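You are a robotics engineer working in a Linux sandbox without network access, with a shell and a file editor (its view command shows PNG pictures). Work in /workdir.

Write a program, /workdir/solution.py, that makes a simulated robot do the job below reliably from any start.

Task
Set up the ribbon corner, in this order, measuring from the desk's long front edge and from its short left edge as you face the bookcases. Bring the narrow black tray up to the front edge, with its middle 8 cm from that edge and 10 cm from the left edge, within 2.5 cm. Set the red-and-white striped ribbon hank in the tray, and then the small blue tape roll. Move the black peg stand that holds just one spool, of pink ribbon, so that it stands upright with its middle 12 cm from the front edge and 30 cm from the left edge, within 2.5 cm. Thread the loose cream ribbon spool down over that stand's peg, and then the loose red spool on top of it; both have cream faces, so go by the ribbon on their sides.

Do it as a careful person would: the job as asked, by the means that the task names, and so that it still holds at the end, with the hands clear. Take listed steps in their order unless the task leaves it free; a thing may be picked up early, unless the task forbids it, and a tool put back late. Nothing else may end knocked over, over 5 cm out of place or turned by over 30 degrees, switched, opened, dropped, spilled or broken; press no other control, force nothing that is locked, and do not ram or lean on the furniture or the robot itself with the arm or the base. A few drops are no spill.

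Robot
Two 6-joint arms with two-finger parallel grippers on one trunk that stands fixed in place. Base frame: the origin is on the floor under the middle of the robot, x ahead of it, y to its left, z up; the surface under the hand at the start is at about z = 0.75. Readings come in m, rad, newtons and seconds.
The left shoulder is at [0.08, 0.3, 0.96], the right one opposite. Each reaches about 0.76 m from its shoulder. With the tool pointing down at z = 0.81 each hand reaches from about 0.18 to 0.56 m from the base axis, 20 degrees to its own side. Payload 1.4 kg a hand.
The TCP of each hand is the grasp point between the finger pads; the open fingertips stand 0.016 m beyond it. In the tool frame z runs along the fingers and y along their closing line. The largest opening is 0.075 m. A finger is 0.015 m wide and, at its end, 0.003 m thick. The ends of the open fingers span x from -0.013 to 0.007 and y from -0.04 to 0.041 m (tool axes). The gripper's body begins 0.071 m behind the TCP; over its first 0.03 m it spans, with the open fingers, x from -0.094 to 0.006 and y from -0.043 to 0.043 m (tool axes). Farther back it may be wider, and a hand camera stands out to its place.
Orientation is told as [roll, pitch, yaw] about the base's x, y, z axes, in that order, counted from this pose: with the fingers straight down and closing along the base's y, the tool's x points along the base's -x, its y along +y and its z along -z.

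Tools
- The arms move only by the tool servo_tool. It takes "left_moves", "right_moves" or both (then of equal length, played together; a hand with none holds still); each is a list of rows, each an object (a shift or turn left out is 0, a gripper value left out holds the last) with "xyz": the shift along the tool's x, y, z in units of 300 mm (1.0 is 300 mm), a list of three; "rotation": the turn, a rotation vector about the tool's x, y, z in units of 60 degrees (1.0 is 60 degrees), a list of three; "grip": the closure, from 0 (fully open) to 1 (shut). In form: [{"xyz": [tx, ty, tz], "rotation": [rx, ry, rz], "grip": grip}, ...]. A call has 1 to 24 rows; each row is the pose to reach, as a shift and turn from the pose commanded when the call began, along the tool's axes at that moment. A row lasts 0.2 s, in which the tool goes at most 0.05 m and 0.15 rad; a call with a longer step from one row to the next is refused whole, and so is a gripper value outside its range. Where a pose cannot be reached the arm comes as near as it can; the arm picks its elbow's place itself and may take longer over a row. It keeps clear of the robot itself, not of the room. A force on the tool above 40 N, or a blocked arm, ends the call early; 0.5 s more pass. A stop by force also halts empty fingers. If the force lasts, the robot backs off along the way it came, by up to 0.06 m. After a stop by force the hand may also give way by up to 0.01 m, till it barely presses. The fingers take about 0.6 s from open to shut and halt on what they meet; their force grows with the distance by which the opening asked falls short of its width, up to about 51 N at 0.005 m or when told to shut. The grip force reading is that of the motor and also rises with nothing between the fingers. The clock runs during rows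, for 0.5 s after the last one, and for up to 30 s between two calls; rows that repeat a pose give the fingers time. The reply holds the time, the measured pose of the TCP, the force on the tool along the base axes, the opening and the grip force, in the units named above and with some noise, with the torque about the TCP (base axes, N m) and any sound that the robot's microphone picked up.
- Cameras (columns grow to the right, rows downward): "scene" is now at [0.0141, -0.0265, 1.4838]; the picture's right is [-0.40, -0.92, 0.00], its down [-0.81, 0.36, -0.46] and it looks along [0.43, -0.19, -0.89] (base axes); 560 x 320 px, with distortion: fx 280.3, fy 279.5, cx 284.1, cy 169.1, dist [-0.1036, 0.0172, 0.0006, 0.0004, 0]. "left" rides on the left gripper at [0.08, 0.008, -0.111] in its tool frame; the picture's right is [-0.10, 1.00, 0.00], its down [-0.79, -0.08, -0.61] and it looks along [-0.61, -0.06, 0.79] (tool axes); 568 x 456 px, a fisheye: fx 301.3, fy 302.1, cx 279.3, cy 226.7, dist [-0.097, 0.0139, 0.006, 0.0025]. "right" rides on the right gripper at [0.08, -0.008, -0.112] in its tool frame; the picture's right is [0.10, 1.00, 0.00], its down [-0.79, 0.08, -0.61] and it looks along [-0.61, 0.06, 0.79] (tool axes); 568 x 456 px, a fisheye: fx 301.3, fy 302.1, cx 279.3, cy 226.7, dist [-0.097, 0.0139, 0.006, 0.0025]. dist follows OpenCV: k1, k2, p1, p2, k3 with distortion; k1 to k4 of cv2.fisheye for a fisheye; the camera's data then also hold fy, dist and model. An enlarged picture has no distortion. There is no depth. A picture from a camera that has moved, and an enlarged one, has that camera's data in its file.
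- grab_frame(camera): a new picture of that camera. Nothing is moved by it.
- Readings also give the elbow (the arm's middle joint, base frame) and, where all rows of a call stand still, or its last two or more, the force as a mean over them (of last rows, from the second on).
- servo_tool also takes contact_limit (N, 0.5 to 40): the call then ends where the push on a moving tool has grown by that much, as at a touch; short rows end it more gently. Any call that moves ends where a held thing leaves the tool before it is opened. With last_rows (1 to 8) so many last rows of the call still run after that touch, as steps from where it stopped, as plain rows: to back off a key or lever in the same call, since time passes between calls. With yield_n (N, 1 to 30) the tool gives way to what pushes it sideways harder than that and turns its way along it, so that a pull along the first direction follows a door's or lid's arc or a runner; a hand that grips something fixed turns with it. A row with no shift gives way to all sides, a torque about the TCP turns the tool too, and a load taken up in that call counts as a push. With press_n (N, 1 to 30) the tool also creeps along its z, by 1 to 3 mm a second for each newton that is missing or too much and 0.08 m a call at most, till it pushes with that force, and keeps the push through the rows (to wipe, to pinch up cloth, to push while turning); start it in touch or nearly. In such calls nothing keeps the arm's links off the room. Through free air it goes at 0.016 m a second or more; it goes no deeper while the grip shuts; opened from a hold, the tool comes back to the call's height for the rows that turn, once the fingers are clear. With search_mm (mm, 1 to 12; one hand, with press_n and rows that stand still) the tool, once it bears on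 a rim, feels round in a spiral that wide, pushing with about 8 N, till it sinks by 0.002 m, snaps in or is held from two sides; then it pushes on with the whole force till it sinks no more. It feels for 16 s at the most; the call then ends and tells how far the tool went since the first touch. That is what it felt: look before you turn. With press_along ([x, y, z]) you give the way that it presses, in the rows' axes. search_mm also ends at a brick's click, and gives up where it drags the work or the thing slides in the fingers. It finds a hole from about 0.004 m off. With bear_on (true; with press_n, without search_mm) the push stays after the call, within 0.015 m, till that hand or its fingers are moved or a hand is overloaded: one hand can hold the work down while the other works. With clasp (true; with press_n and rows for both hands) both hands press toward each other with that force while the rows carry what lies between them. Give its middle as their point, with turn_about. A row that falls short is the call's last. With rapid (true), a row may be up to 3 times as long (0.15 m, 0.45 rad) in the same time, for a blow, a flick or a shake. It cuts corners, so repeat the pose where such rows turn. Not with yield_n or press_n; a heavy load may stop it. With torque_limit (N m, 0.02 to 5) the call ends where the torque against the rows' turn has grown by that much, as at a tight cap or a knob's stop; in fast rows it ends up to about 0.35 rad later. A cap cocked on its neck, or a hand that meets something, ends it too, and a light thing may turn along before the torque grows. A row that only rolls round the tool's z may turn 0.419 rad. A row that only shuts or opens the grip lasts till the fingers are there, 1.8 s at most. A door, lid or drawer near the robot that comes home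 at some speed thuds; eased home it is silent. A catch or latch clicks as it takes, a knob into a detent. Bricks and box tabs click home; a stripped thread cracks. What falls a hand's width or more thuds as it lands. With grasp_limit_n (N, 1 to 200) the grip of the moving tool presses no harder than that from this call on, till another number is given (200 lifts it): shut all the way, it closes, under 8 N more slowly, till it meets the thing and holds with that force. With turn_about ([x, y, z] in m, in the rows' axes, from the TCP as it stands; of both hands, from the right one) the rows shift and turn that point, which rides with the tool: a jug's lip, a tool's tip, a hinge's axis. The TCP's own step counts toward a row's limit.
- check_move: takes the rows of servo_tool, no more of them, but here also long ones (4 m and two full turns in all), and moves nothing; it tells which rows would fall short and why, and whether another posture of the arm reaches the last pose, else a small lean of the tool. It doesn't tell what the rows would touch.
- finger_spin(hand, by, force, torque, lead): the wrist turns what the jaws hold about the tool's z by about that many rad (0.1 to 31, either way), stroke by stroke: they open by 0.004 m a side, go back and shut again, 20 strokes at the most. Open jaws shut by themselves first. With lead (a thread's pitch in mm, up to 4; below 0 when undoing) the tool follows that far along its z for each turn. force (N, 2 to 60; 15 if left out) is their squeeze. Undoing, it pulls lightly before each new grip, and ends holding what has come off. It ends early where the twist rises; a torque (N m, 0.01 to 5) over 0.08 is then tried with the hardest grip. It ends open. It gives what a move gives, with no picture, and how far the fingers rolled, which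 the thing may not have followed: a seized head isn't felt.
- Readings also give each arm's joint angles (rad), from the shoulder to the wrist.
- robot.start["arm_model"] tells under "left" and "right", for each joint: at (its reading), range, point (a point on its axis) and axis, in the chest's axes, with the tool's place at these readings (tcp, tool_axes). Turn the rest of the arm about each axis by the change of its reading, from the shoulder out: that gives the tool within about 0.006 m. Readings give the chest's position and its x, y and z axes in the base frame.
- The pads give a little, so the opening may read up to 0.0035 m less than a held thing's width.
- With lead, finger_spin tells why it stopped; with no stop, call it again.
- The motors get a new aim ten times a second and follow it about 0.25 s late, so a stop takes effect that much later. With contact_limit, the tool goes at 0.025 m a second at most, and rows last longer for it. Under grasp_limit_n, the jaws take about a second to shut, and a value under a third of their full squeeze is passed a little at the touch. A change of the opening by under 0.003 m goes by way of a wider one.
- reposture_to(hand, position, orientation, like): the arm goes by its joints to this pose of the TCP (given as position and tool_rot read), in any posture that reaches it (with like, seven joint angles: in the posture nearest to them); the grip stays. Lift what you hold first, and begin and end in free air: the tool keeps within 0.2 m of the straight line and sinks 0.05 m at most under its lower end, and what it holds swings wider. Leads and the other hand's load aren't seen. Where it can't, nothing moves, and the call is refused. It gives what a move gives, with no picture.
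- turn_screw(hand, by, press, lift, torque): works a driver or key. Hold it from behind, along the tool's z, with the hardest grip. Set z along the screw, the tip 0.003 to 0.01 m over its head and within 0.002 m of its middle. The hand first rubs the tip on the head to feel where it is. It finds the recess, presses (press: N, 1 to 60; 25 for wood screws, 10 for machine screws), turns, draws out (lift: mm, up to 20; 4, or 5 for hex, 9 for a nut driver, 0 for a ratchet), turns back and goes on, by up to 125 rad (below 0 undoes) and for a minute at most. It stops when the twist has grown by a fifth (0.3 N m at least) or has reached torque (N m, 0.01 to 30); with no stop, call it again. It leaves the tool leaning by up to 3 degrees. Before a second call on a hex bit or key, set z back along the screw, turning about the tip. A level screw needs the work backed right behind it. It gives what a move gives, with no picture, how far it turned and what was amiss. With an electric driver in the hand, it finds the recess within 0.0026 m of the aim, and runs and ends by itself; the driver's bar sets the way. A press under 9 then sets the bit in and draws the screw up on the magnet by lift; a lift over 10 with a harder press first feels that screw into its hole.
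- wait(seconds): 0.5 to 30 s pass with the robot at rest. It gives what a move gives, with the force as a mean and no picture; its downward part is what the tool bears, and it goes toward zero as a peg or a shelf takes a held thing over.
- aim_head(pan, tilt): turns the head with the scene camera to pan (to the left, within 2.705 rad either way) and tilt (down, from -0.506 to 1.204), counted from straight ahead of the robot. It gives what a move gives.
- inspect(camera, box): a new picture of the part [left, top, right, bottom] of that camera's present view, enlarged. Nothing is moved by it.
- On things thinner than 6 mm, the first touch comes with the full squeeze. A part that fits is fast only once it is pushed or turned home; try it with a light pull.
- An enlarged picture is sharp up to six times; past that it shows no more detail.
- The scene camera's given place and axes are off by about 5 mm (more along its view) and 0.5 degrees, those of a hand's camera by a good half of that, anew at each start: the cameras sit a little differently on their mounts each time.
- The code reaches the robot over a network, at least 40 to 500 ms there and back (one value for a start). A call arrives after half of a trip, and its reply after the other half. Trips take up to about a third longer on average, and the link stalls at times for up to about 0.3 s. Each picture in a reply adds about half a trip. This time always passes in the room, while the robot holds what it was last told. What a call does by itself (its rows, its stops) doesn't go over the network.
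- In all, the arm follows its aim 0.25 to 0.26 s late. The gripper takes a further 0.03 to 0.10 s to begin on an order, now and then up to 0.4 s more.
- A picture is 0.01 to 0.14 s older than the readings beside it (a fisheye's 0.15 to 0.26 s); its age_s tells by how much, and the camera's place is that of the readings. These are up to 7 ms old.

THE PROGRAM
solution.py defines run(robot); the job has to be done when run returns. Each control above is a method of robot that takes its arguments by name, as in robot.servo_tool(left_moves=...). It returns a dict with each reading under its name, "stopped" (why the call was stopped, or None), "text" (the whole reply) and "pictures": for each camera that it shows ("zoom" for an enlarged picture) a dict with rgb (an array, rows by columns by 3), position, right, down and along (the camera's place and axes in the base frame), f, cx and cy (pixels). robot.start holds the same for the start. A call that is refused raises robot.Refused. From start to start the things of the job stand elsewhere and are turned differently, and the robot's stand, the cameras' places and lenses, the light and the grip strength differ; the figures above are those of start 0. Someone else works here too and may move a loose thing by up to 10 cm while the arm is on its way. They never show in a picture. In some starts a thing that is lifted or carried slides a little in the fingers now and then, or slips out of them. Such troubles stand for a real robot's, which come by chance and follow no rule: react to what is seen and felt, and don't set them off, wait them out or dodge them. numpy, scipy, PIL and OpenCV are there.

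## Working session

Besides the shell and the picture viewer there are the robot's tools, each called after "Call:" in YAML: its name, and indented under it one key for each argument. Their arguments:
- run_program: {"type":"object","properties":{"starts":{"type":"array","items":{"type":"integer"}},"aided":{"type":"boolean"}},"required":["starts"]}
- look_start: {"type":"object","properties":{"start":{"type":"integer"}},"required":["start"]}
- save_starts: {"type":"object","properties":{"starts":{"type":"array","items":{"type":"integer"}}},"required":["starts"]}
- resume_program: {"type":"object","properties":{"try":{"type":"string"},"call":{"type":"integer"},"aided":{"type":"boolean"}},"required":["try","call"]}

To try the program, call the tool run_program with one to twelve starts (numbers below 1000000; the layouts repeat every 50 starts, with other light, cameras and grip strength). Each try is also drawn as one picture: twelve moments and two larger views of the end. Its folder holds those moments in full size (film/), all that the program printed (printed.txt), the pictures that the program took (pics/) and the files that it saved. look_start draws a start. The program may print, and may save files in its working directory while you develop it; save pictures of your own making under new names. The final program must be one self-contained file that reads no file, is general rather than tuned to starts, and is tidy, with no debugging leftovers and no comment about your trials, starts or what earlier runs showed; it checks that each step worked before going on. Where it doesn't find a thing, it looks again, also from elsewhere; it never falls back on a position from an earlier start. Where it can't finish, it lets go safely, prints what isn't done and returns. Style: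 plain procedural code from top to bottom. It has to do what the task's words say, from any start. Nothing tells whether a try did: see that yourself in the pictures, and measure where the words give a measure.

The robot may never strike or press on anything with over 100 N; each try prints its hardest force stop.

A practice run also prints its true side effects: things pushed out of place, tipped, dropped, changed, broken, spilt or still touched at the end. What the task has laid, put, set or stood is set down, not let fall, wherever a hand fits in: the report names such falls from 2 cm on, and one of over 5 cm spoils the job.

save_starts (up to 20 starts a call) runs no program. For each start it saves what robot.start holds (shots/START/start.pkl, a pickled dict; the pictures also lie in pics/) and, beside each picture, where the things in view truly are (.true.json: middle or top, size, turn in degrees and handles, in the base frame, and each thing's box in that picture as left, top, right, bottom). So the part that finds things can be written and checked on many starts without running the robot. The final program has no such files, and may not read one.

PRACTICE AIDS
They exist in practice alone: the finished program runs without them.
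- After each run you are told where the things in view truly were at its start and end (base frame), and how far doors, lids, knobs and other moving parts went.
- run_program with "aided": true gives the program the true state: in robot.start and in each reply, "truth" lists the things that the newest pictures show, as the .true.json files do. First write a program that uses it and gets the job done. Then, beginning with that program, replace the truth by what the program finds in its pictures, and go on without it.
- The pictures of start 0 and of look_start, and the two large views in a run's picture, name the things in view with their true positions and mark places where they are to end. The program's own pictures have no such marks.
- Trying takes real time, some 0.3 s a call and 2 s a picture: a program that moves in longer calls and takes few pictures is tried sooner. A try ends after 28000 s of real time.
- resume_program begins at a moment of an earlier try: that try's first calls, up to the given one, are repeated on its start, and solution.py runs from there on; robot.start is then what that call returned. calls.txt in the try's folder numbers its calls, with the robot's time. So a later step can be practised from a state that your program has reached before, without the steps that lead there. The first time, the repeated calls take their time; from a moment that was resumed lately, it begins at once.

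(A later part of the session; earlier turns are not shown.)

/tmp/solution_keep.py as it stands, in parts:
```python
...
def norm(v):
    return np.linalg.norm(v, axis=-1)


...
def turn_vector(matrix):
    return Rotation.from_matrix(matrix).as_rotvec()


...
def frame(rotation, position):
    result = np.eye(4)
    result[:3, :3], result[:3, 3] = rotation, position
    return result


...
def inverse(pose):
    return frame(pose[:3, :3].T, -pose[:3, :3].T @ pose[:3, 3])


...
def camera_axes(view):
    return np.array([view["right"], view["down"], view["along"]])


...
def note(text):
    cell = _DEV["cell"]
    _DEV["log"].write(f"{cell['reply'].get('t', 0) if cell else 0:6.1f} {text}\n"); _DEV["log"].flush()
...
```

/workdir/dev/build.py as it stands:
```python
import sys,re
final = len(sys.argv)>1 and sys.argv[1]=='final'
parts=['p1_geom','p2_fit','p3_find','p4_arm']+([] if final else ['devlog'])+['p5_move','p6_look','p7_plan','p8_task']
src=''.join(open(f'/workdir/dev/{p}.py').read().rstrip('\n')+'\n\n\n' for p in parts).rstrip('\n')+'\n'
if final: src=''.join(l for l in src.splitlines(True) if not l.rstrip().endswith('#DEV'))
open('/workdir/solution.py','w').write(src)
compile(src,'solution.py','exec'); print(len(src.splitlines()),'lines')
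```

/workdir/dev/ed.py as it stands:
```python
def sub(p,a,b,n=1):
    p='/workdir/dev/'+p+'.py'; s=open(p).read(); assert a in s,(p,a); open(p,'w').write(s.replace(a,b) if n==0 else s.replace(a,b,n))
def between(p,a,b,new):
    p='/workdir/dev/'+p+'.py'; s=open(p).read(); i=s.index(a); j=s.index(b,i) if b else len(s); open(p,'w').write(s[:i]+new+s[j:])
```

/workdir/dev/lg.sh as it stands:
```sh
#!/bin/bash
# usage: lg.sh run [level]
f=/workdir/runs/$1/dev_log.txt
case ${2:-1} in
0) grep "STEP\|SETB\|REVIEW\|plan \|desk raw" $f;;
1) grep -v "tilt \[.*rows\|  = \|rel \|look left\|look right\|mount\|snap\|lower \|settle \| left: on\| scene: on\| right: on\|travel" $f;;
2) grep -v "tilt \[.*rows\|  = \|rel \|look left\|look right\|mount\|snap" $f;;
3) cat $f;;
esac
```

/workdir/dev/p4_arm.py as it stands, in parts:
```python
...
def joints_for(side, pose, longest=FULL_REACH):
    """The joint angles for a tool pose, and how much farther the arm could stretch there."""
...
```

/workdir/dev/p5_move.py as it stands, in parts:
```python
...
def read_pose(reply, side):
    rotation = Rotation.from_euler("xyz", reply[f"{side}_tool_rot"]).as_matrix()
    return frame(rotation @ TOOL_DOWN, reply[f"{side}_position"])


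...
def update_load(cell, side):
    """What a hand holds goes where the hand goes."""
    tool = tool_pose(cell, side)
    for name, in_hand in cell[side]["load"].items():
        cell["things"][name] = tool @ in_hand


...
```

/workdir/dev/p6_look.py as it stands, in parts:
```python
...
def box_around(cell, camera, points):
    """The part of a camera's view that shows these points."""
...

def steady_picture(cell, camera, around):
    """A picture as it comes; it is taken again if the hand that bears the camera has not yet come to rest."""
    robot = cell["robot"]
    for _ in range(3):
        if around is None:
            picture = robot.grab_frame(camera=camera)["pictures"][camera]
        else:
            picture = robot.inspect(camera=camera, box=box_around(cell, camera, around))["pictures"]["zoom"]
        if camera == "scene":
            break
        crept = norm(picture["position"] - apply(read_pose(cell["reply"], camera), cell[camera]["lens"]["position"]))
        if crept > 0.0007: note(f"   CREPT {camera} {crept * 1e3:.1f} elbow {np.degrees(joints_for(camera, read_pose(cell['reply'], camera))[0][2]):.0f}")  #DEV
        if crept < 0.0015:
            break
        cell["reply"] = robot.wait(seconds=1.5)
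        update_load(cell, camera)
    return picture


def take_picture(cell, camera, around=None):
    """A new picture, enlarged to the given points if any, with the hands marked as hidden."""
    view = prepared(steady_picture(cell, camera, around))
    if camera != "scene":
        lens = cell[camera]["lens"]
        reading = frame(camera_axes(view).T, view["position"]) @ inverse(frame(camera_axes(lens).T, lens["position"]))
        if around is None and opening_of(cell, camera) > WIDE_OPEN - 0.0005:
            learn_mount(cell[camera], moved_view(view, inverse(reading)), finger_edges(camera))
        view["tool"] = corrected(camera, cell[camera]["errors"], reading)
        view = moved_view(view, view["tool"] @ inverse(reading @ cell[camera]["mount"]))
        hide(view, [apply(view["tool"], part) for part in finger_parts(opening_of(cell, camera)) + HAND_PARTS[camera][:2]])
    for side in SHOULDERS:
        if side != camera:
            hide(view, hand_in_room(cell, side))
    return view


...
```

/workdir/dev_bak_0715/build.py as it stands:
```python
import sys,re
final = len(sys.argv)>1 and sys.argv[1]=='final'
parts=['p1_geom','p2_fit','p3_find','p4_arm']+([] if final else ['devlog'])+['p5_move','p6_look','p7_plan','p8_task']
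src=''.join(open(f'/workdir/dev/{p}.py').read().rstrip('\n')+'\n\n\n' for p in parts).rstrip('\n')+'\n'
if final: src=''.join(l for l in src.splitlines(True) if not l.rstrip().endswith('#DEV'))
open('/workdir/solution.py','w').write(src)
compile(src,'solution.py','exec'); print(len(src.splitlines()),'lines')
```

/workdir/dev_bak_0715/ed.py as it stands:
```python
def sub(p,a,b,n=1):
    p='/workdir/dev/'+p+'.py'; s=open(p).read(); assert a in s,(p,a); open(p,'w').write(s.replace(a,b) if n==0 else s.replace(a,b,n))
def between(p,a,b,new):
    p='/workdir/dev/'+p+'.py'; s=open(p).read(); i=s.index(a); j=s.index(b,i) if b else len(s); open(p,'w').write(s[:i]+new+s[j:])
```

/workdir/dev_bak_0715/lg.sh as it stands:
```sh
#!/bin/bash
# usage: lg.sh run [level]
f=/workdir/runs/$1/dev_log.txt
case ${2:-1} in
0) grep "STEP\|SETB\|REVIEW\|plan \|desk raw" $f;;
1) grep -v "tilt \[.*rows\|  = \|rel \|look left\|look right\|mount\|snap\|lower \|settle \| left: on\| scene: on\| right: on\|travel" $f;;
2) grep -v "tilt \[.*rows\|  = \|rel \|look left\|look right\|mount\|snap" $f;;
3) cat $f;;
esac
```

Call:
run_program:
  starts: [20,22,23,24,26,27,28,29]

```text
start 20: the program ran to its end; ended at 401 s after 297 calls; force stops 0; side effects: none; picture: runs/035_start20/film.png
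truly, at the start (base frame, m): ribbon tray middle [0.67, 0.021, 0.758], turned 0.0 degrees; white packing desk middle [0.755, -0.9, 0.375], turned -90.0 degrees; striped ribbon hank middle [0.489, 0.215, 0.757], turned 144.0 degrees; ribbon tray top [0.67, 0.021, 0.754], turned 0.0 degrees; washi tape roll middle [0.417, -0.019, 0.758], turned -100.0 degrees; tall ribbon stand middle [0.525, -0.063, 0.82], turned -106.0 degrees; ribbon spool middle [0.459, -0.216, 0.762], turned -54.0 degrees; ribbon spool middle [0.349, -0.182, 0.762], turned 142.0 degrees; sheet of tissue paper middle [0.405, -0.39, 0.75], its own corners [[0.305, -0.265, 0.75], [0.305, -0.515, 0.75], [0.505, -0.515, 0.75], [0.505, -0.265, 0.75]], 100% lying open; ribbon spool middle [0.525, -0.063, 0.77], turned -106.0 degrees; flat yellow parcel middle [0.703, -0.428, 0.757], turned -32.0 degrees; flat pink parcel middle [0.708, -0.434, 0.764], turned -31.0 degrees; bubble wrap sheet middle [0.699, -0.445, 0.752], turned -90.0 degrees; small filled mailer middle [0.748, -0.427, 0.833], turned -90.0 degrees; crumpled filled mailer middle [0.826, -0.238, 0.85], turned -90.0 degrees
truly, at the end (base frame, m): ribbon tray middle [0.364, 0.151, 0.758], turned 0.0 degrees; white packing desk middle [0.755, -0.9, 0.375], turned -90.0 degrees; striped ribbon hank middle [0.364, 0.15, 0.761], turned 0.0 degrees; ribbon tray top [0.364, 0.151, 0.754], turned 0.0 degrees; washi tape roll middle [0.364, 0.107, 0.762], turned -100.0 degrees; tall ribbon stand middle [0.399, -0.047, 0.82], turned -106.0 degrees; ribbon spool middle [0.4, -0.047, 0.793], turned -54.0 degrees; ribbon spool middle [0.4, -0.048, 0.816], turned 143.0 degrees; sheet of tissue paper middle [0.405, -0.39, 0.75], its own corners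 [[0.305, -0.265, 0.75], [0.305, -0.515, 0.75], [0.505, -0.515, 0.75], [0.505, -0.265, 0.75]], 100% lying open; flat yellow parcel middle [0.703, -0.428, 0.757], turned -32.0 degrees; flat pink parcel middle [0.708, -0.434, 0.764], turned -31.0 degrees; bubble wrap sheet middle [0.699, -0.445, 0.752], turned -90.0 degrees; order card middle [0.58, -0.715, 0.75], turned -90.0 degrees; ribbon spool middle [0.399, -0.047, 0.77], turned -106.0 degrees; small filled mailer middle [0.748, -0.427, 0.833], turned -90.0 degrees
Trying again: the hank is not where it was
The ribbon corner is set up.

start 22: the program ran to its end; ended at 339 s after 295 calls; force stops 0; side effects: none; picture: runs/035_start22/film.png
truly, at the start (base frame, m): ribbon tray middle [0.549, 0.093, 0.758], turned 0.0 degrees; white packing desk middle [0.755, -0.95, 0.375], turned -90.0 degrees; striped ribbon hank middle [0.466, 0.157, 0.757], turned -18.0 degrees; ribbon tray top [0.549, 0.093, 0.754], turned 0.0 degrees; washi tape roll middle [0.36, -0.048, 0.758], turned -144.0 degrees; tall ribbon stand middle [0.569, -0.101, 0.82], turned -70.0 degrees; ribbon spool middle [0.533, -0.25, 0.762], turned 73.0 degrees; ribbon spool middle [0.344, -0.208, 0.762], turned -25.0 degrees; sheet of tissue paper middle [0.405, -0.44, 0.75], its own corners [[0.305, -0.315, 0.75], [0.305, -0.565, 0.75], [0.505, -0.565, 0.75], [0.505, -0.315, 0.75]], 100% lying open; ribbon spool middle [0.569, -0.101, 0.77], turned -70.0 degrees; flat yellow parcel middle [0.703, -0.478, 0.757], turned -32.0 degrees; flat pink parcel middle [0.708, -0.484, 0.764], turned -31.0 degrees; bubble wrap sheet middle [0.699, -0.495, 0.752], turned -90.0 degrees; small filled mailer middle [0.748, -0.477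, 0.833], turned -90.0 degrees; crumpled filled mailer middle [0.826, -0.288, 0.85], turned -90.0 degrees
truly, at the end (base frame, m): ribbon tray middle [0.36, 0.099, 0.758], turned 0.0 degrees; white packing desk middle [0.755, -0.95, 0.375], turned -90.0 degrees; striped ribbon hank middle [0.361, 0.098, 0.761], turned 0.0 degrees; ribbon tray top [0.36, 0.099, 0.754], turned 0.0 degrees; washi tape roll middle [0.362, 0.144, 0.762], turned -144.0 degrees; tall ribbon stand middle [0.395, -0.104, 0.82], turned -71.0 degrees; ribbon spool middle [0.394, -0.103, 0.793], turned 89.0 degrees; ribbon spool middle [0.395, -0.104, 0.816], turned -25.0 degrees; sheet of tissue paper middle [0.405, -0.44, 0.75], its own corners [[0.305, -0.315, 0.75], [0.305, -0.565, 0.75], [0.505, -0.565, 0.75], [0.505, -0.315, 0.75]], 100% lying open; ribbon spool middle [0.395, -0.104, 0.77], turned -70.0 degrees; flat yellow parcel middle [0.703, -0.478, 0.757], turned -32.0 degrees; flat pink parcel middle [0.708, -0.484, 0.764], turned -31.0 degrees; bubble wrap sheet middle [0.699, -0.495, 0.752], turned -90.0 degrees; small filled mailer middle [0.748, -0.477, 0.833], turned -90.0 degrees
The ribbon corner is set up.

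start 23: the program ran to its end; ended at 422 s after 362 calls; force stops 0; side effects: none; picture: runs/035_start23/film.png
truly, at the start (base frame, m): ribbon tray middle [0.541, 0.106, 0.758], turned 0.0 degrees; white packing desk middle [0.755, -0.9, 0.375], turned -90.0 degrees; striped ribbon hank middle [0.462, 0.206, 0.757], turned -105.0 degrees; ribbon tray top [0.541, 0.106, 0.754], turned 0.0 degrees; washi tape roll middle [0.435, -0.051, 0.758], turned -26.0 degrees; tall ribbon stand middle [0.554, -0.087, 0.82], turned 174.0 degrees; ribbon spool middle [0.486, -0.206, 0.762], turned 133.0 degrees; ribbon spool middle [0.348, -0.161, 0.762], turned -154.0 degrees; sheet of tissue paper middle [0.405, -0.39, 0.75], its own corners [[0.305, -0.265, 0.75], [0.305, -0.515, 0.75], [0.505, -0.515, 0.75], [0.505, -0.265, 0.75]], 100% lying open; ribbon spool middle [0.554, -0.087, 0.77], turned 174.0 degrees; flat yellow parcel middle [0.703, -0.428, 0.757], turned -32.0 degrees; flat pink parcel middle [0.708, -0.434, 0.764], turned -31.0 degrees; bubble wrap sheet middle [0.699, -0.445, 0.752], turned -90.0 degrees; small filled mailer middle [0.748, -0.427, 0.833], turned -90.0 degrees; crumpled filled mailer middle [0.826, -0.238, 0.85], turned -90.0 degrees
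truly, at the end (base frame, m): ribbon tray middle [0.358, 0.149, 0.758], turned 0.0 degrees; white packing desk middle [0.755, -0.9, 0.375], turned -90.0 degrees; striped ribbon hank middle [0.358, 0.151, 0.761], turned -179.0 degrees; ribbon tray top [0.358, 0.149, 0.754], turned 0.0 degrees; washi tape roll middle [0.359, 0.106, 0.762], turned -26.0 degrees; tall ribbon stand middle [0.401, -0.047, 0.82], turned 174.0 degrees; ribbon spool middle [0.4, -0.046, 0.793], turned 132.0 degrees; ribbon spool middle [0.402, -0.046, 0.816], turned -151.0 degrees; sheet of tissue paper middle [0.405, -0.39, 0.75], its own corners [[0.305, -0.265, 0.75], [0.305, -0.515, 0.75], [0.505, -0.515, 0.75], [0.505, -0.265, 0.75]], 100% lying open; flat yellow parcel middle [0.703, -0.428, 0.757], turned -32.0 degrees; flat pink parcel middle [0.708, -0.434, 0.764], turned -31.0 degrees; bubble wrap sheet middle [0.699, -0.445, 0.752], turned -90.0 degrees; order card middle [0.58, -0.715, 0.75], turned -90.0 degrees; ribbon spool middle [0.401, -0.047, 0.77], turned 174.0 degrees; small filled mailer middle [0.748, -0.427, 0.833], turned -90.0 degrees
The ribbon corner is set up.

start 24: the program ran to its end; ended at 442 s after 308 calls; force stops 0; side effects: none; picture: runs/035_start24/film.png
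truly, at the start (base frame, m): ribbon tray middle [0.595, 0.03, 0.758], turned 0.0 degrees; white packing desk middle [0.755, -0.95, 0.375], turned -90.0 degrees; striped ribbon hank middle [0.509, 0.062, 0.757], turned 49.0 degrees; ribbon tray top [0.595, 0.03, 0.754], turned 0.0 degrees; washi tape roll middle [0.493, -0.046, 0.758], turned -26.0 degrees; tall ribbon stand middle [0.542, -0.139, 0.82], turned 80.0 degrees; ribbon spool middle [0.48, -0.256, 0.762], turned -50.0 degrees; ribbon spool middle [0.325, -0.217, 0.762], turned -161.0 degrees; sheet of tissue paper middle [0.405, -0.44, 0.75], its own corners [[0.305, -0.315, 0.75], [0.305, -0.565, 0.75], [0.505, -0.565, 0.75], [0.505, -0.315, 0.75]], 100% lying open; ribbon spool middle [0.542, -0.139, 0.77], turned 80.0 degrees; flat yellow parcel middle [0.703, -0.478, 0.757], turned -32.0 degrees; flat pink parcel middle [0.708, -0.484, 0.764], turned -31.0 degrees; bubble wrap sheet middle [0.699, -0.495, 0.752], turned -90.0 degrees; small filled mailer middle [0.748, -0.477, 0.833], turned -90.0 degrees; crumpled filled mailer middle [0.826, -0.288, 0.85], turned -90.0 degrees
truly, at the end (base frame, m): ribbon tray middle [0.364, 0.105, 0.758], turned -1.0 degrees; white packing desk middle [0.755, -0.95, 0.375], turned -90.0 degrees; striped ribbon hank middle [0.363, 0.105, 0.761], turned 0.0 degrees; ribbon tray top [0.364, 0.105, 0.754], turned -1.0 degrees; washi tape roll middle [0.363, 0.06, 0.762], turned -27.0 degrees; tall ribbon stand middle [0.4, -0.1, 0.82], turned 80.0 degrees; ribbon spool middle [0.399, -0.101, 0.793], turned -53.0 degrees; ribbon spool middle [0.4, -0.101, 0.816], turned -161.0 degrees; sheet of tissue paper middle [0.405, -0.44, 0.75], its own corners [[0.305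, -0.315, 0.75], [0.305, -0.565, 0.75], [0.505, -0.565, 0.75], [0.505, -0.315, 0.75]], 100% lying open; ribbon spool middle [0.4, -0.101, 0.77], turned 80.0 degrees; flat yellow parcel middle [0.703, -0.478, 0.757], turned -32.0 degrees; flat pink parcel middle [0.708, -0.484, 0.764], turned -31.0 degrees; bubble wrap sheet middle [0.699, -0.495, 0.752], turned -90.0 degrees; small filled mailer middle [0.748, -0.477, 0.833], turned -90.0 degrees
The ribbon corner is set up.

start 26: the program ran to its end; ended at 419 s after 387 calls; force stops 0; side effects: none; picture: runs/035_start26/film.png
truly, at the start (base frame, m): ribbon tray middle [0.642, 0.137, 0.758], turned 0.0 degrees; white packing desk middle [0.755, -0.85, 0.375], turned -90.0 degrees; striped ribbon hank middle [0.531, 0.116, 0.757], turned -43.0 degrees; ribbon tray top [0.642, 0.137, 0.754], turned 0.0 degrees; washi tape roll middle [0.474, -0.008, 0.758], turned -42.0 degrees; tall ribbon stand middle [0.563, -0.045, 0.82], turned -61.0 degrees; ribbon spool middle [0.494, -0.144, 0.762], turned -14.0 degrees; ribbon spool middle [0.391, -0.109, 0.762], turned -46.0 degrees; sheet of tissue paper middle [0.405, -0.34, 0.75], its own corners [[0.305, -0.215, 0.75], [0.305, -0.465, 0.75], [0.505, -0.465, 0.75], [0.505, -0.215, 0.75]], 100% lying open; ribbon spool middle [0.563, -0.045, 0.77], turned -61.0 degrees; flat yellow parcel middle [0.703, -0.378, 0.757], turned -32.0 degrees; flat pink parcel middle [0.708, -0.384, 0.764], turned -31.0 degrees; bubble wrap sheet middle [0.699, -0.395, 0.752], turned -90.0 degrees; small filled mailer middle [0.748, -0.377, 0.833], turned -90.0 degrees; order card middle [0.58, -0.665, 0.75], turned -90.0 degrees; crumpled filled mailer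 middle [0.826, -0.188, 0.85], turned -90.0 degrees
truly, at the end (base frame, m): ribbon tray middle [0.363, 0.198, 0.758], turned 0.0 degrees; white packing desk middle [0.755, -0.85, 0.375], turned -90.0 degrees; striped ribbon hank middle [0.364, 0.2, 0.761], turned 180.0 degrees; ribbon tray top [0.363, 0.198, 0.754], turned 0.0 degrees; washi tape roll middle [0.363, 0.154, 0.762], turned -28.0 degrees; tall ribbon stand middle [0.398, 0.0, 0.82], turned -62.0 degrees; ribbon spool middle [0.399, -0.001, 0.793], turned -14.0 degrees; ribbon spool middle [0.398, 0.0, 0.816], turned -51.0 degrees; sheet of tissue paper middle [0.405, -0.34, 0.75], its own corners [[0.305, -0.215, 0.75], [0.305, -0.465, 0.75], [0.505, -0.465, 0.75], [0.505, -0.215, 0.75]], 100% lying open; order card middle [0.58, -0.665, 0.75], turned -90.0 degrees; flat yellow parcel middle [0.703, -0.378, 0.757], turned -32.0 degrees; flat pink parcel middle [0.708, -0.384, 0.764], turned -31.0 degrees; bubble wrap sheet middle [0.699, -0.395, 0.752], turned -90.0 degrees; small filled mailer middle [0.748, -0.377, 0.833], turned -90.0 degrees
Trying again: the right hand was stopped: stopped in row 9 (right hand): the held thing left the tool; the commanded pose is now the measured one
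The ribbon corner is set up.

start 27: the program ran to its end; ended at 352 s after 332 calls; force stops 0; side effects: none; picture: runs/035_start27/film.png
truly, at the start (base frame, m): ribbon tray middle [0.585, 0.176, 0.758], turned 0.0 degrees; white packing desk middle [0.755, -0.9, 0.375], turned -90.0 degrees; striped ribbon hank middle [0.508, 0.204, 0.757], turned -25.0 degrees; ribbon tray top [0.585, 0.176, 0.754], turned 0.0 degrees; washi tape roll middle [0.346, 0.036, 0.758], turned -132.0 degrees; tall ribbon stand middle [0.522, -0.054, 0.82], turned -35.0 degrees; ribbon spool middle [0.487, -0.204, 0.762], turned 93.0 degrees; ribbon spool middle [0.37, -0.17, 0.762], turned -90.0 degrees; sheet of tissue paper middle [0.405, -0.39, 0.75], its own corners [[0.305, -0.265, 0.75], [0.305, -0.515, 0.75], [0.505, -0.515, 0.75], [0.505, -0.265, 0.75]], 100% lying open; ribbon spool middle [0.522, -0.054, 0.77], turned -35.0 degrees; flat yellow parcel middle [0.703, -0.428, 0.757], turned -32.0 degrees; flat pink parcel middle [0.708, -0.434, 0.764], turned -31.0 degrees; bubble wrap sheet middle [0.699, -0.445, 0.752], turned -90.0 degrees; small filled mailer middle [0.748, -0.427, 0.833], turned -90.0 degrees; crumpled filled mailer middle [0.826, -0.238, 0.85], turned -90.0 degrees
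truly, at the end (base frame, m): ribbon tray middle [0.371, 0.147, 0.758], turned -2.0 degrees; white packing desk middle [0.755, -0.9, 0.375], turned -90.0 degrees; striped ribbon hank middle [0.369, 0.147, 0.761], turned -2.0 degrees; ribbon tray top [0.371, 0.147, 0.754], turned -2.0 degrees; washi tape roll middle [0.372, 0.191, 0.762], turned -133.0 degrees; tall ribbon stand middle [0.402, -0.05, 0.82], turned -36.0 degrees; ribbon spool middle [0.403, -0.05, 0.793], turned 92.0 degrees; ribbon spool middle [0.403, -0.05, 0.816], turned -89.0 degrees; sheet of tissue paper middle [0.405, -0.39, 0.75], its own corners [[0.305, -0.265, 0.75], [0.305, -0.515, 0.75], [0.505, -0.515, 0.75], [0.505, -0.265, 0.75]], 100% lying open; flat yellow parcel middle [0.703, -0.428, 0.757], turned -32.0 degrees; flat pink parcel middle [0.708, -0.434, 0.764], turned -31.0 degrees; bubble wrap sheet middle [0.699, -0.445, 0.752], turned -90.0 degrees; ribbon spool middle [0.402, -0.05, 0.77], turned -36.0 degrees; order card middle [0.58, -0.715, 0.75], turned -90.0 degrees; small filled mailer middle [0.748, -0.427, 0.833], turned -90.0 degrees
The ribbon corner is set up.

start 28: the program ran to its end; ended at 352 s after 315 calls; force stops 0; side effects: none; picture: runs/035_start28/film.png
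truly, at the start (base frame, m): ribbon tray middle [0.529, 0.078, 0.758], turned 0.0 degrees; white packing desk middle [0.705, -0.9, 0.375], turned -90.0 degrees; striped ribbon hank middle [0.47, 0.227, 0.757], turned 44.0 degrees; ribbon tray top [0.529, 0.078, 0.754], turned 0.0 degrees; washi tape roll middle [0.285, 0.05, 0.758], turned -80.0 degrees; tall ribbon stand middle [0.462, -0.084, 0.82], turned -154.0 degrees; ribbon spool middle [0.419, -0.196, 0.762], turned -120.0 degrees; ribbon spool middle [0.281, -0.161, 0.762], turned 106.0 degrees; sheet of tissue paper middle [0.355, -0.39, 0.75], its own corners [[0.255, -0.265, 0.75], [0.255, -0.515, 0.75], [0.455, -0.515, 0.75], [0.455, -0.265, 0.75]], 100% lying open; ribbon spool middle [0.462, -0.084, 0.77], turned -154.0 degrees; flat yellow parcel middle [0.653, -0.428, 0.757], turned -32.0 degrees; flat pink parcel middle [0.658, -0.434, 0.764], turned -31.0 degrees; bubble wrap sheet middle [0.649, -0.445, 0.752], turned -90.0 degrees; small filled mailer middle [0.698, -0.427, 0.833], turned -90.0 degrees; crumpled filled mailer middle [0.776, -0.238, 0.85], turned -90.0 degrees
truly, at the end (base frame, m): ribbon tray middle [0.301, 0.151, 0.758], turned -1.0 degrees; white packing desk middle [0.705, -0.9, 0.375], turned -90.0 degrees; striped ribbon hank middle [0.302, 0.151, 0.761], turned -1.0 degrees; ribbon tray top [0.301, 0.151, 0.754], turned -1.0 degrees; washi tape roll middle [0.301, 0.108, 0.762], turned -80.0 degrees; tall ribbon stand middle [0.35, -0.049, 0.82], turned -155.0 degrees; ribbon spool middle [0.351, -0.049, 0.793], turned -120.0 degrees; ribbon spool middle [0.35, -0.048, 0.816], turned 106.0 degrees; sheet of tissue paper middle [0.355, -0.39, 0.75], its own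 corners [[0.255, -0.265, 0.75], [0.255, -0.515, 0.75], [0.455, -0.515, 0.75], [0.455, -0.265, 0.75]], 100% lying open; flat yellow parcel middle [0.653, -0.428, 0.757], turned -32.0 degrees; flat pink parcel middle [0.658, -0.434, 0.764], turned -31.0 degrees; bubble wrap sheet middle [0.649, -0.445, 0.752], turned -90.0 degrees; small filled mailer middle [0.698, -0.427, 0.833], turned -90.0 degrees; order card middle [0.53, -0.715, 0.75], turned -90.0 degrees; ribbon spool middle [0.35, -0.049, 0.77], turned -155.0 degrees
The ribbon corner is set up.

start 29: the program ran to its end; ended at 374 s after 305 calls; force stops 0; side effects: none; picture: runs/035_start29/film.png
truly, at the start (base frame, m): ribbon tray middle [0.508, 0.195, 0.758], turned 0.0 degrees; white packing desk middle [0.705, -0.9, 0.375], turned -90.0 degrees; striped ribbon hank middle [0.426, 0.082, 0.757], turned -25.0 degrees; ribbon tray top [0.508, 0.195, 0.754], turned 0.0 degrees; washi tape roll middle [0.504, 0.059, 0.758], turned -86.0 degrees; tall ribbon stand middle [0.514, -0.063, 0.82], turned -118.0 degrees; ribbon spool middle [0.437, -0.198, 0.762], turned -94.0 degrees; ribbon spool middle [0.265, -0.168, 0.762], turned 2.0 degrees; sheet of tissue paper middle [0.355, -0.39, 0.75], its own corners [[0.255, -0.265, 0.75], [0.255, -0.515, 0.75], [0.455, -0.515, 0.75], [0.455, -0.265, 0.75]], 100% lying open; ribbon spool middle [0.514, -0.063, 0.77], turned -118.0 degrees; flat yellow parcel middle [0.653, -0.428, 0.757], turned -32.0 degrees; flat pink parcel middle [0.658, -0.434, 0.764], turned -31.0 degrees; bubble wrap sheet middle [0.649, -0.445, 0.752], turned -90.0 degrees; small filled mailer middle [0.698, -0.427, 0.833], turned -90.0 degrees;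 crumpled filled mailer middle [0.776, -0.238, 0.85], turned -90.0 degrees
truly, at the end (base frame, m): ribbon tray middle [0.305, 0.15, 0.758], turned -1.0 degrees; white packing desk middle [0.705, -0.9, 0.375], turned -90.0 degrees; striped ribbon hank middle [0.306, 0.151, 0.761], turned -1.0 degrees; ribbon tray top [0.305, 0.15, 0.754], turned -1.0 degrees; washi tape roll middle [0.306, 0.195, 0.762], turned -88.0 degrees; tall ribbon stand middle [0.352, -0.052, 0.82], turned -121.0 degrees; ribbon spool middle [0.353, -0.053, 0.793], turned -93.0 degrees; ribbon spool middle [0.352, -0.053, 0.816], turned 2.0 degrees; sheet of tissue paper middle [0.355, -0.39, 0.75], its own corners [[0.255, -0.265, 0.75], [0.255, -0.515, 0.75], [0.455, -0.515, 0.75], [0.455, -0.265, 0.75]], 100% lying open; flat yellow parcel middle [0.653, -0.428, 0.757], turned -32.0 degrees; flat pink parcel middle [0.658, -0.434, 0.764], turned -31.0 degrees; bubble wrap sheet middle [0.649, -0.445, 0.752], turned -90.0 degrees; small filled mailer middle [0.698, -0.427, 0.833], turned -90.0 degrees; order card middle [0.53, -0.715, 0.75], turned -90.0 degrees; ribbon spool middle [0.352, -0.052, 0.77], turned -121.0 degrees
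Trying again: the hank is not where it was
The ribbon corner is set up.
```

```bash
cd /workdir; for s in 20 22 23 24 26 27 28 29; do echo "== $s"; grep "SETB\|agreed=False\|wrong=True" runs/035_start$s/dev_log.txt; grep CREPT runs/035_start$s/dev_log.txt | sort -k4 -n -r | head -2; done; cat dev/p1_geom.py
```

```text
== 20
  66.1 SETBACK the hank is not where it was
  72.4 REVIEW agreed=False went wrong=True [('hank', 54)]
 350.7    CREPT right 1.3 elbow 112
 335.6    CREPT right 1.3 elbow 111
== 22
 219.8    CREPT right 1.2 elbow 51
 228.2    CREPT right 1.0 elbow 53
== 23
 144.2    CREPT right 1.7 elbow 81
 134.8    CREPT right 1.7 elbow 80
== 24
 158.8    CREPT right 1.2 elbow 59
 154.8    CREPT right 1.1 elbow 61
== 26
 230.3 SETBACK the right hand was stopped: stopped in row 9 (right hand): the held thing left the tool; the commanded pose is now the measured one
 247.0 REVIEW agreed=True went wrong=True []
 125.8    CREPT right 1.3 elbow 55
 125.8    CREPT right 1.3 elbow 55
== 27
 230.4    CREPT right 0.9 elbow 68
 124.6    CREPT left 0.9 elbow 112
== 28
 134.8    CREPT right 1.8 elbow 107
 132.5    CREPT right 1.7 elbow 107
== 29
  63.0 SETBACK the hank is not where it was
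  72.4 REVIEW agreed=False went wrong=True [('hank', 55)]
 259.8    CREPT right 1.2 elbow 85
 218.4    CREPT right 1.2 elbow 103
"""Sets up the ribbon corner: tray, hank, tape roll, peg stand and two spools."""
from functools import partial
from itertools import product

import cv2
import numpy as np
from scipy.spatial import cKDTree
from scipy.spatial.transform import Rotation

UP = np.array([0.0, 0.0, 1.0])
TOOL_DOWN = np.diag([-1.0, 1.0, -1.0])
DESK_Z = 0.75

# Places on the desk count from its front left corner: x away from the front edge, y to the left.
GOALS = {"tray": (0.08, -0.10), "stand": (0.12, -0.30)}
WORK_AREA = (0.58, 0.66)
LOOKOUTS = ((0.05, -0.12), (0.05, -0.4), (0.2, -0.12), (0.2, -0.4))
SPOOLS = ("cream spool", "red spool")
NAMES = ("tray", "hank", "roll", "stand", *SPOOLS)
PARCEL_HEIGHT = 0.22
ROUNDS = 22

# Sizes of the things, in metres.
TRAY_SIZE = np.array([0.0557, 0.135, 0.0165])
TRAY_FLOOR, TRAY_WALL, COMPARTMENT_SPACING = 0.004, 0.0025, 0.0451
HANK_SIZE = np.array([0.047, 0.0276, 0.015])
HANK_ROUNDING, STRIPE_WIDTH, STRIPE_START, STRIPE_SLANT = 0.0046, 0.006245, -0.0194, 0.204
ROLL_RADIUS, ROLL_BORE, ROLL_HEIGHT = 0.018, 0.01224, 0.01625
SPOOL_RADIUS, SPOOL_BORE, SPOOL_HEIGHT, RIBBON_RADIUS = 0.034, 0.0054, 0.023, 0.032
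PEG_RADIUS, STAND_HEIGHT, STAND_FOOT = 0.004, 0.14, 0.008
STACK_BASE = STAND_FOOT + SPOOL_HEIGHT
TRAY_CORNER, TRAY_UNDER, TRAY_LIP = 0.008, 0.0045, 0.0008


# ---------------------------------------------------------------- geometry

def norm(v):
    return np.linalg.norm(v, axis=-1)


def unit(v):
    return v / np.maximum(norm(v), 1e-12)[..., None]


def turn(vector):
    return Rotation.from_rotvec(vector).as_matrix()


def turn_vector(matrix):
    return Rotation.from_matrix(matrix).as_rotvec()


def turn_onto(a, b):
    """The shortest rotation that takes direction a to direction b."""
    axis = np.cross(a, b)
    return turn(unit(axis) * np.arctan2(norm(axis), a @ b))


def angle_between(a, b):
    return np.arctan2(norm(np.cross(a, b)), a @ b)


def frame(rotation, position):
    result = np.eye(4)
    result[:3, :3], result[:3, 3] = rotation, position
    return result


def upright(position, yaw=0.0):
    return frame(turn(UP * yaw), position)


def yaw_of(pose):
    return np.arctan2(pose[1, 0] - pose[0, 1], pose[0, 0] + pose[1, 1])


def shifted(pose, shift):
    return frame(pose[:3, :3], pose[:3, 3] + shift)


def inverse(pose):
    return frame(pose[:3, :3].T, -pose[:3, :3].T @ pose[:3, 3])


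def apply(pose, points):
    return np.asarray(points) @ pose[:3, :3].T + pose[:3, 3]


def ring(radius, z, count=48):
    a = (np.arange(count) + 0.5) * 2 * np.pi / count
    return np.column_stack([radius * np.cos(a), radius * np.sin(a), np.full(count, z)])


def rounded_outline(half_x, half_y, radius, z):
    circle = ring(radius, z, 24)
    return circle + np.sign(circle) * [half_x - radius, half_y - radius, 0]


# ---------------------------------------------------------------- cameras

def camera_axes(view):
    return np.array([view["right"], view["down"], view["along"]])


def moved_view(view, pose):
    right, down, along = camera_axes(view) @ pose[:3, :3].T
    return dict(view, position=apply(pose, view["position"]), right=right, down=down, along=along)


def project(view, points):
    local = (np.asarray(points, float) - view["position"]) @ camera_axes(view).T
    x, y, z = local[..., 0], local[..., 1], local[..., 2]
    if view.get("model") == "fisheye":
        off_axis = np.maximum(np.hypot(x, y), 1e-12)
        a = np.arctan2(off_axis, z)
        gain = a * np.polyval([*view["dist"][::-1], 1.0], a * a) / off_axis
        x, y = x * gain, y * gain
    else:
        x, y = x / np.maximum(z, 1e-3), y / np.maximum(z, 1e-3)
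        if view.get("model") == "radial":
            k1, k2, p1, p2, k3 = view["dist"]
            r2 = x * x + y * y
            gain = np.polyval([k3, k2, k1, 1.0], r2)
            x, y = (x * gain + 2 * p1 * x * y + p2 * (r2 + 2 * x * x),
                    y * gain + p1 * (r2 + 2 * y * y) + 2 * p2 * x * y)
    return np.stack([view["f"] * x + view["cx"], view.get("fy", view["f"]) * y + view["cy"]], -1)


def sight_line(view, pixel):
    """The direction in which a pixel looks."""
    matrix = np.array([[view["f"], 0, view["cx"]], [0, view.get("fy", view["f"]), view["cy"]], [0, 0, 1.0]])
    pixel = np.array([[pixel]], float)
    if view.get("model") == "fisheye":
        xy = cv2.fisheye.undistortPoints(pixel, matrix, np.array(view["dist"], float))
    else:
        xy = cv2.undistortPoints(pixel, matrix, np.array(view.get("dist", np.zeros(5)), float))
    return unit(np.append(xy.ravel(), 1.0) @ camera_axes(view))


def point_at_height(view, pixel, z):
    ray = sight_line(view, pixel)
    return view["position"] + ray * (z - view["position"][2]) / min(ray[2], -1e-3)


def sample(image, pixels):
    pixels = np.asarray(pixels, np.float32)
    grid = pixels.reshape(pixels.shape[0], -1, 2)
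    values = cv2.remap(image, grid[..., 0], grid[..., 1], cv2.INTER_LINEAR, borderMode=cv2.BORDER_REPLICATE)
    return values.reshape(pixels.shape[:-1] + image.shape[2:])


def in_picture(view, pixels, border=2):
    height, width = view["rgb"].shape[:2]
    return np.all((pixels >= border) & (pixels <= [width - 1 - border, height - 1 - border]), axis=-1)


def hide(view, parts):
    """Marks the pixels that these convex parts cover, so that no edge is sought there."""
    for points in parts:
        points = points[(points - view["position"]) @ view["along"] > 0.01]
        if len(points) > 2:
            hull = cv2.convexHull(np.clip(project(view, points), -5000, 5000).round().astype(np.int32))
            cv2.fillConvexPoly(view["hidden"], hull, 1)
            cv2.polylines(view["hidden"], [hull], True, 1, 5)
```

```bash
cd /workdir; python3 - <<'E'
exec(open('dev/ed.py').read())
between('p6_look','def steady_picture(','def take_picture(','''def reading_in(cell, side, picture):
    """What the tool's readings were when its camera took this picture."""
    lens = cell[side]["lens"]
    return frame(camera_axes(picture).T, picture["position"]) @ inverse(frame(camera_axes(lens).T, lens["position"]))


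def steady_picture(cell, camera, around):
    """A picture as it comes; it is taken again if the hand that bears the camera has not yet come to rest."""
    robot = cell["robot"]
    for _ in range(3):
        if around is None:
            picture = robot.grab_frame(camera=camera)["pictures"][camera]
        else:
            picture = robot.inspect(camera=camera, box=box_around(cell, camera, around))["pictures"]["zoom"]
        if camera != "scene": _d = inverse(read_pose(cell["reply"], camera)) @ reading_in(cell, camera, picture); note(f"   CREPT {camera} {norm(_d[:3, 3]) * 1e3:.1f} {np.round(_d[:3, 3] * 1e3, 1)} {np.round(turn_vector(_d[:3, :3]) * 1e3, 1)} elbow {np.degrees(joints_for(camera, read_pose(cell['reply'], camera))[0][2]):.0f}")  #DEV
        if camera == "scene" or norm(reading_in(cell, camera, picture)[:3, 3] - cell["reply"][f"{camera}_position"]) < 0.003:
            break
        cell["reply"] = robot.wait(seconds=1.5)
        update_load(cell, camera)
    return picture


''')
sub('p6_look','''        lens = cell[camera]["lens"]
        reading = frame(camera_axes(view).T, view["position"]) @ inverse(frame(camera_axes(lens).T, lens["position"]))
''','''        reading = reading_in(cell, camera, view)
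''')
E
sed -i 's/grep -v "tilt/grep -v "CREPT\\|tilt/' dev/lg.sh; python3 dev/build.py
```

```text
1769 lines
```

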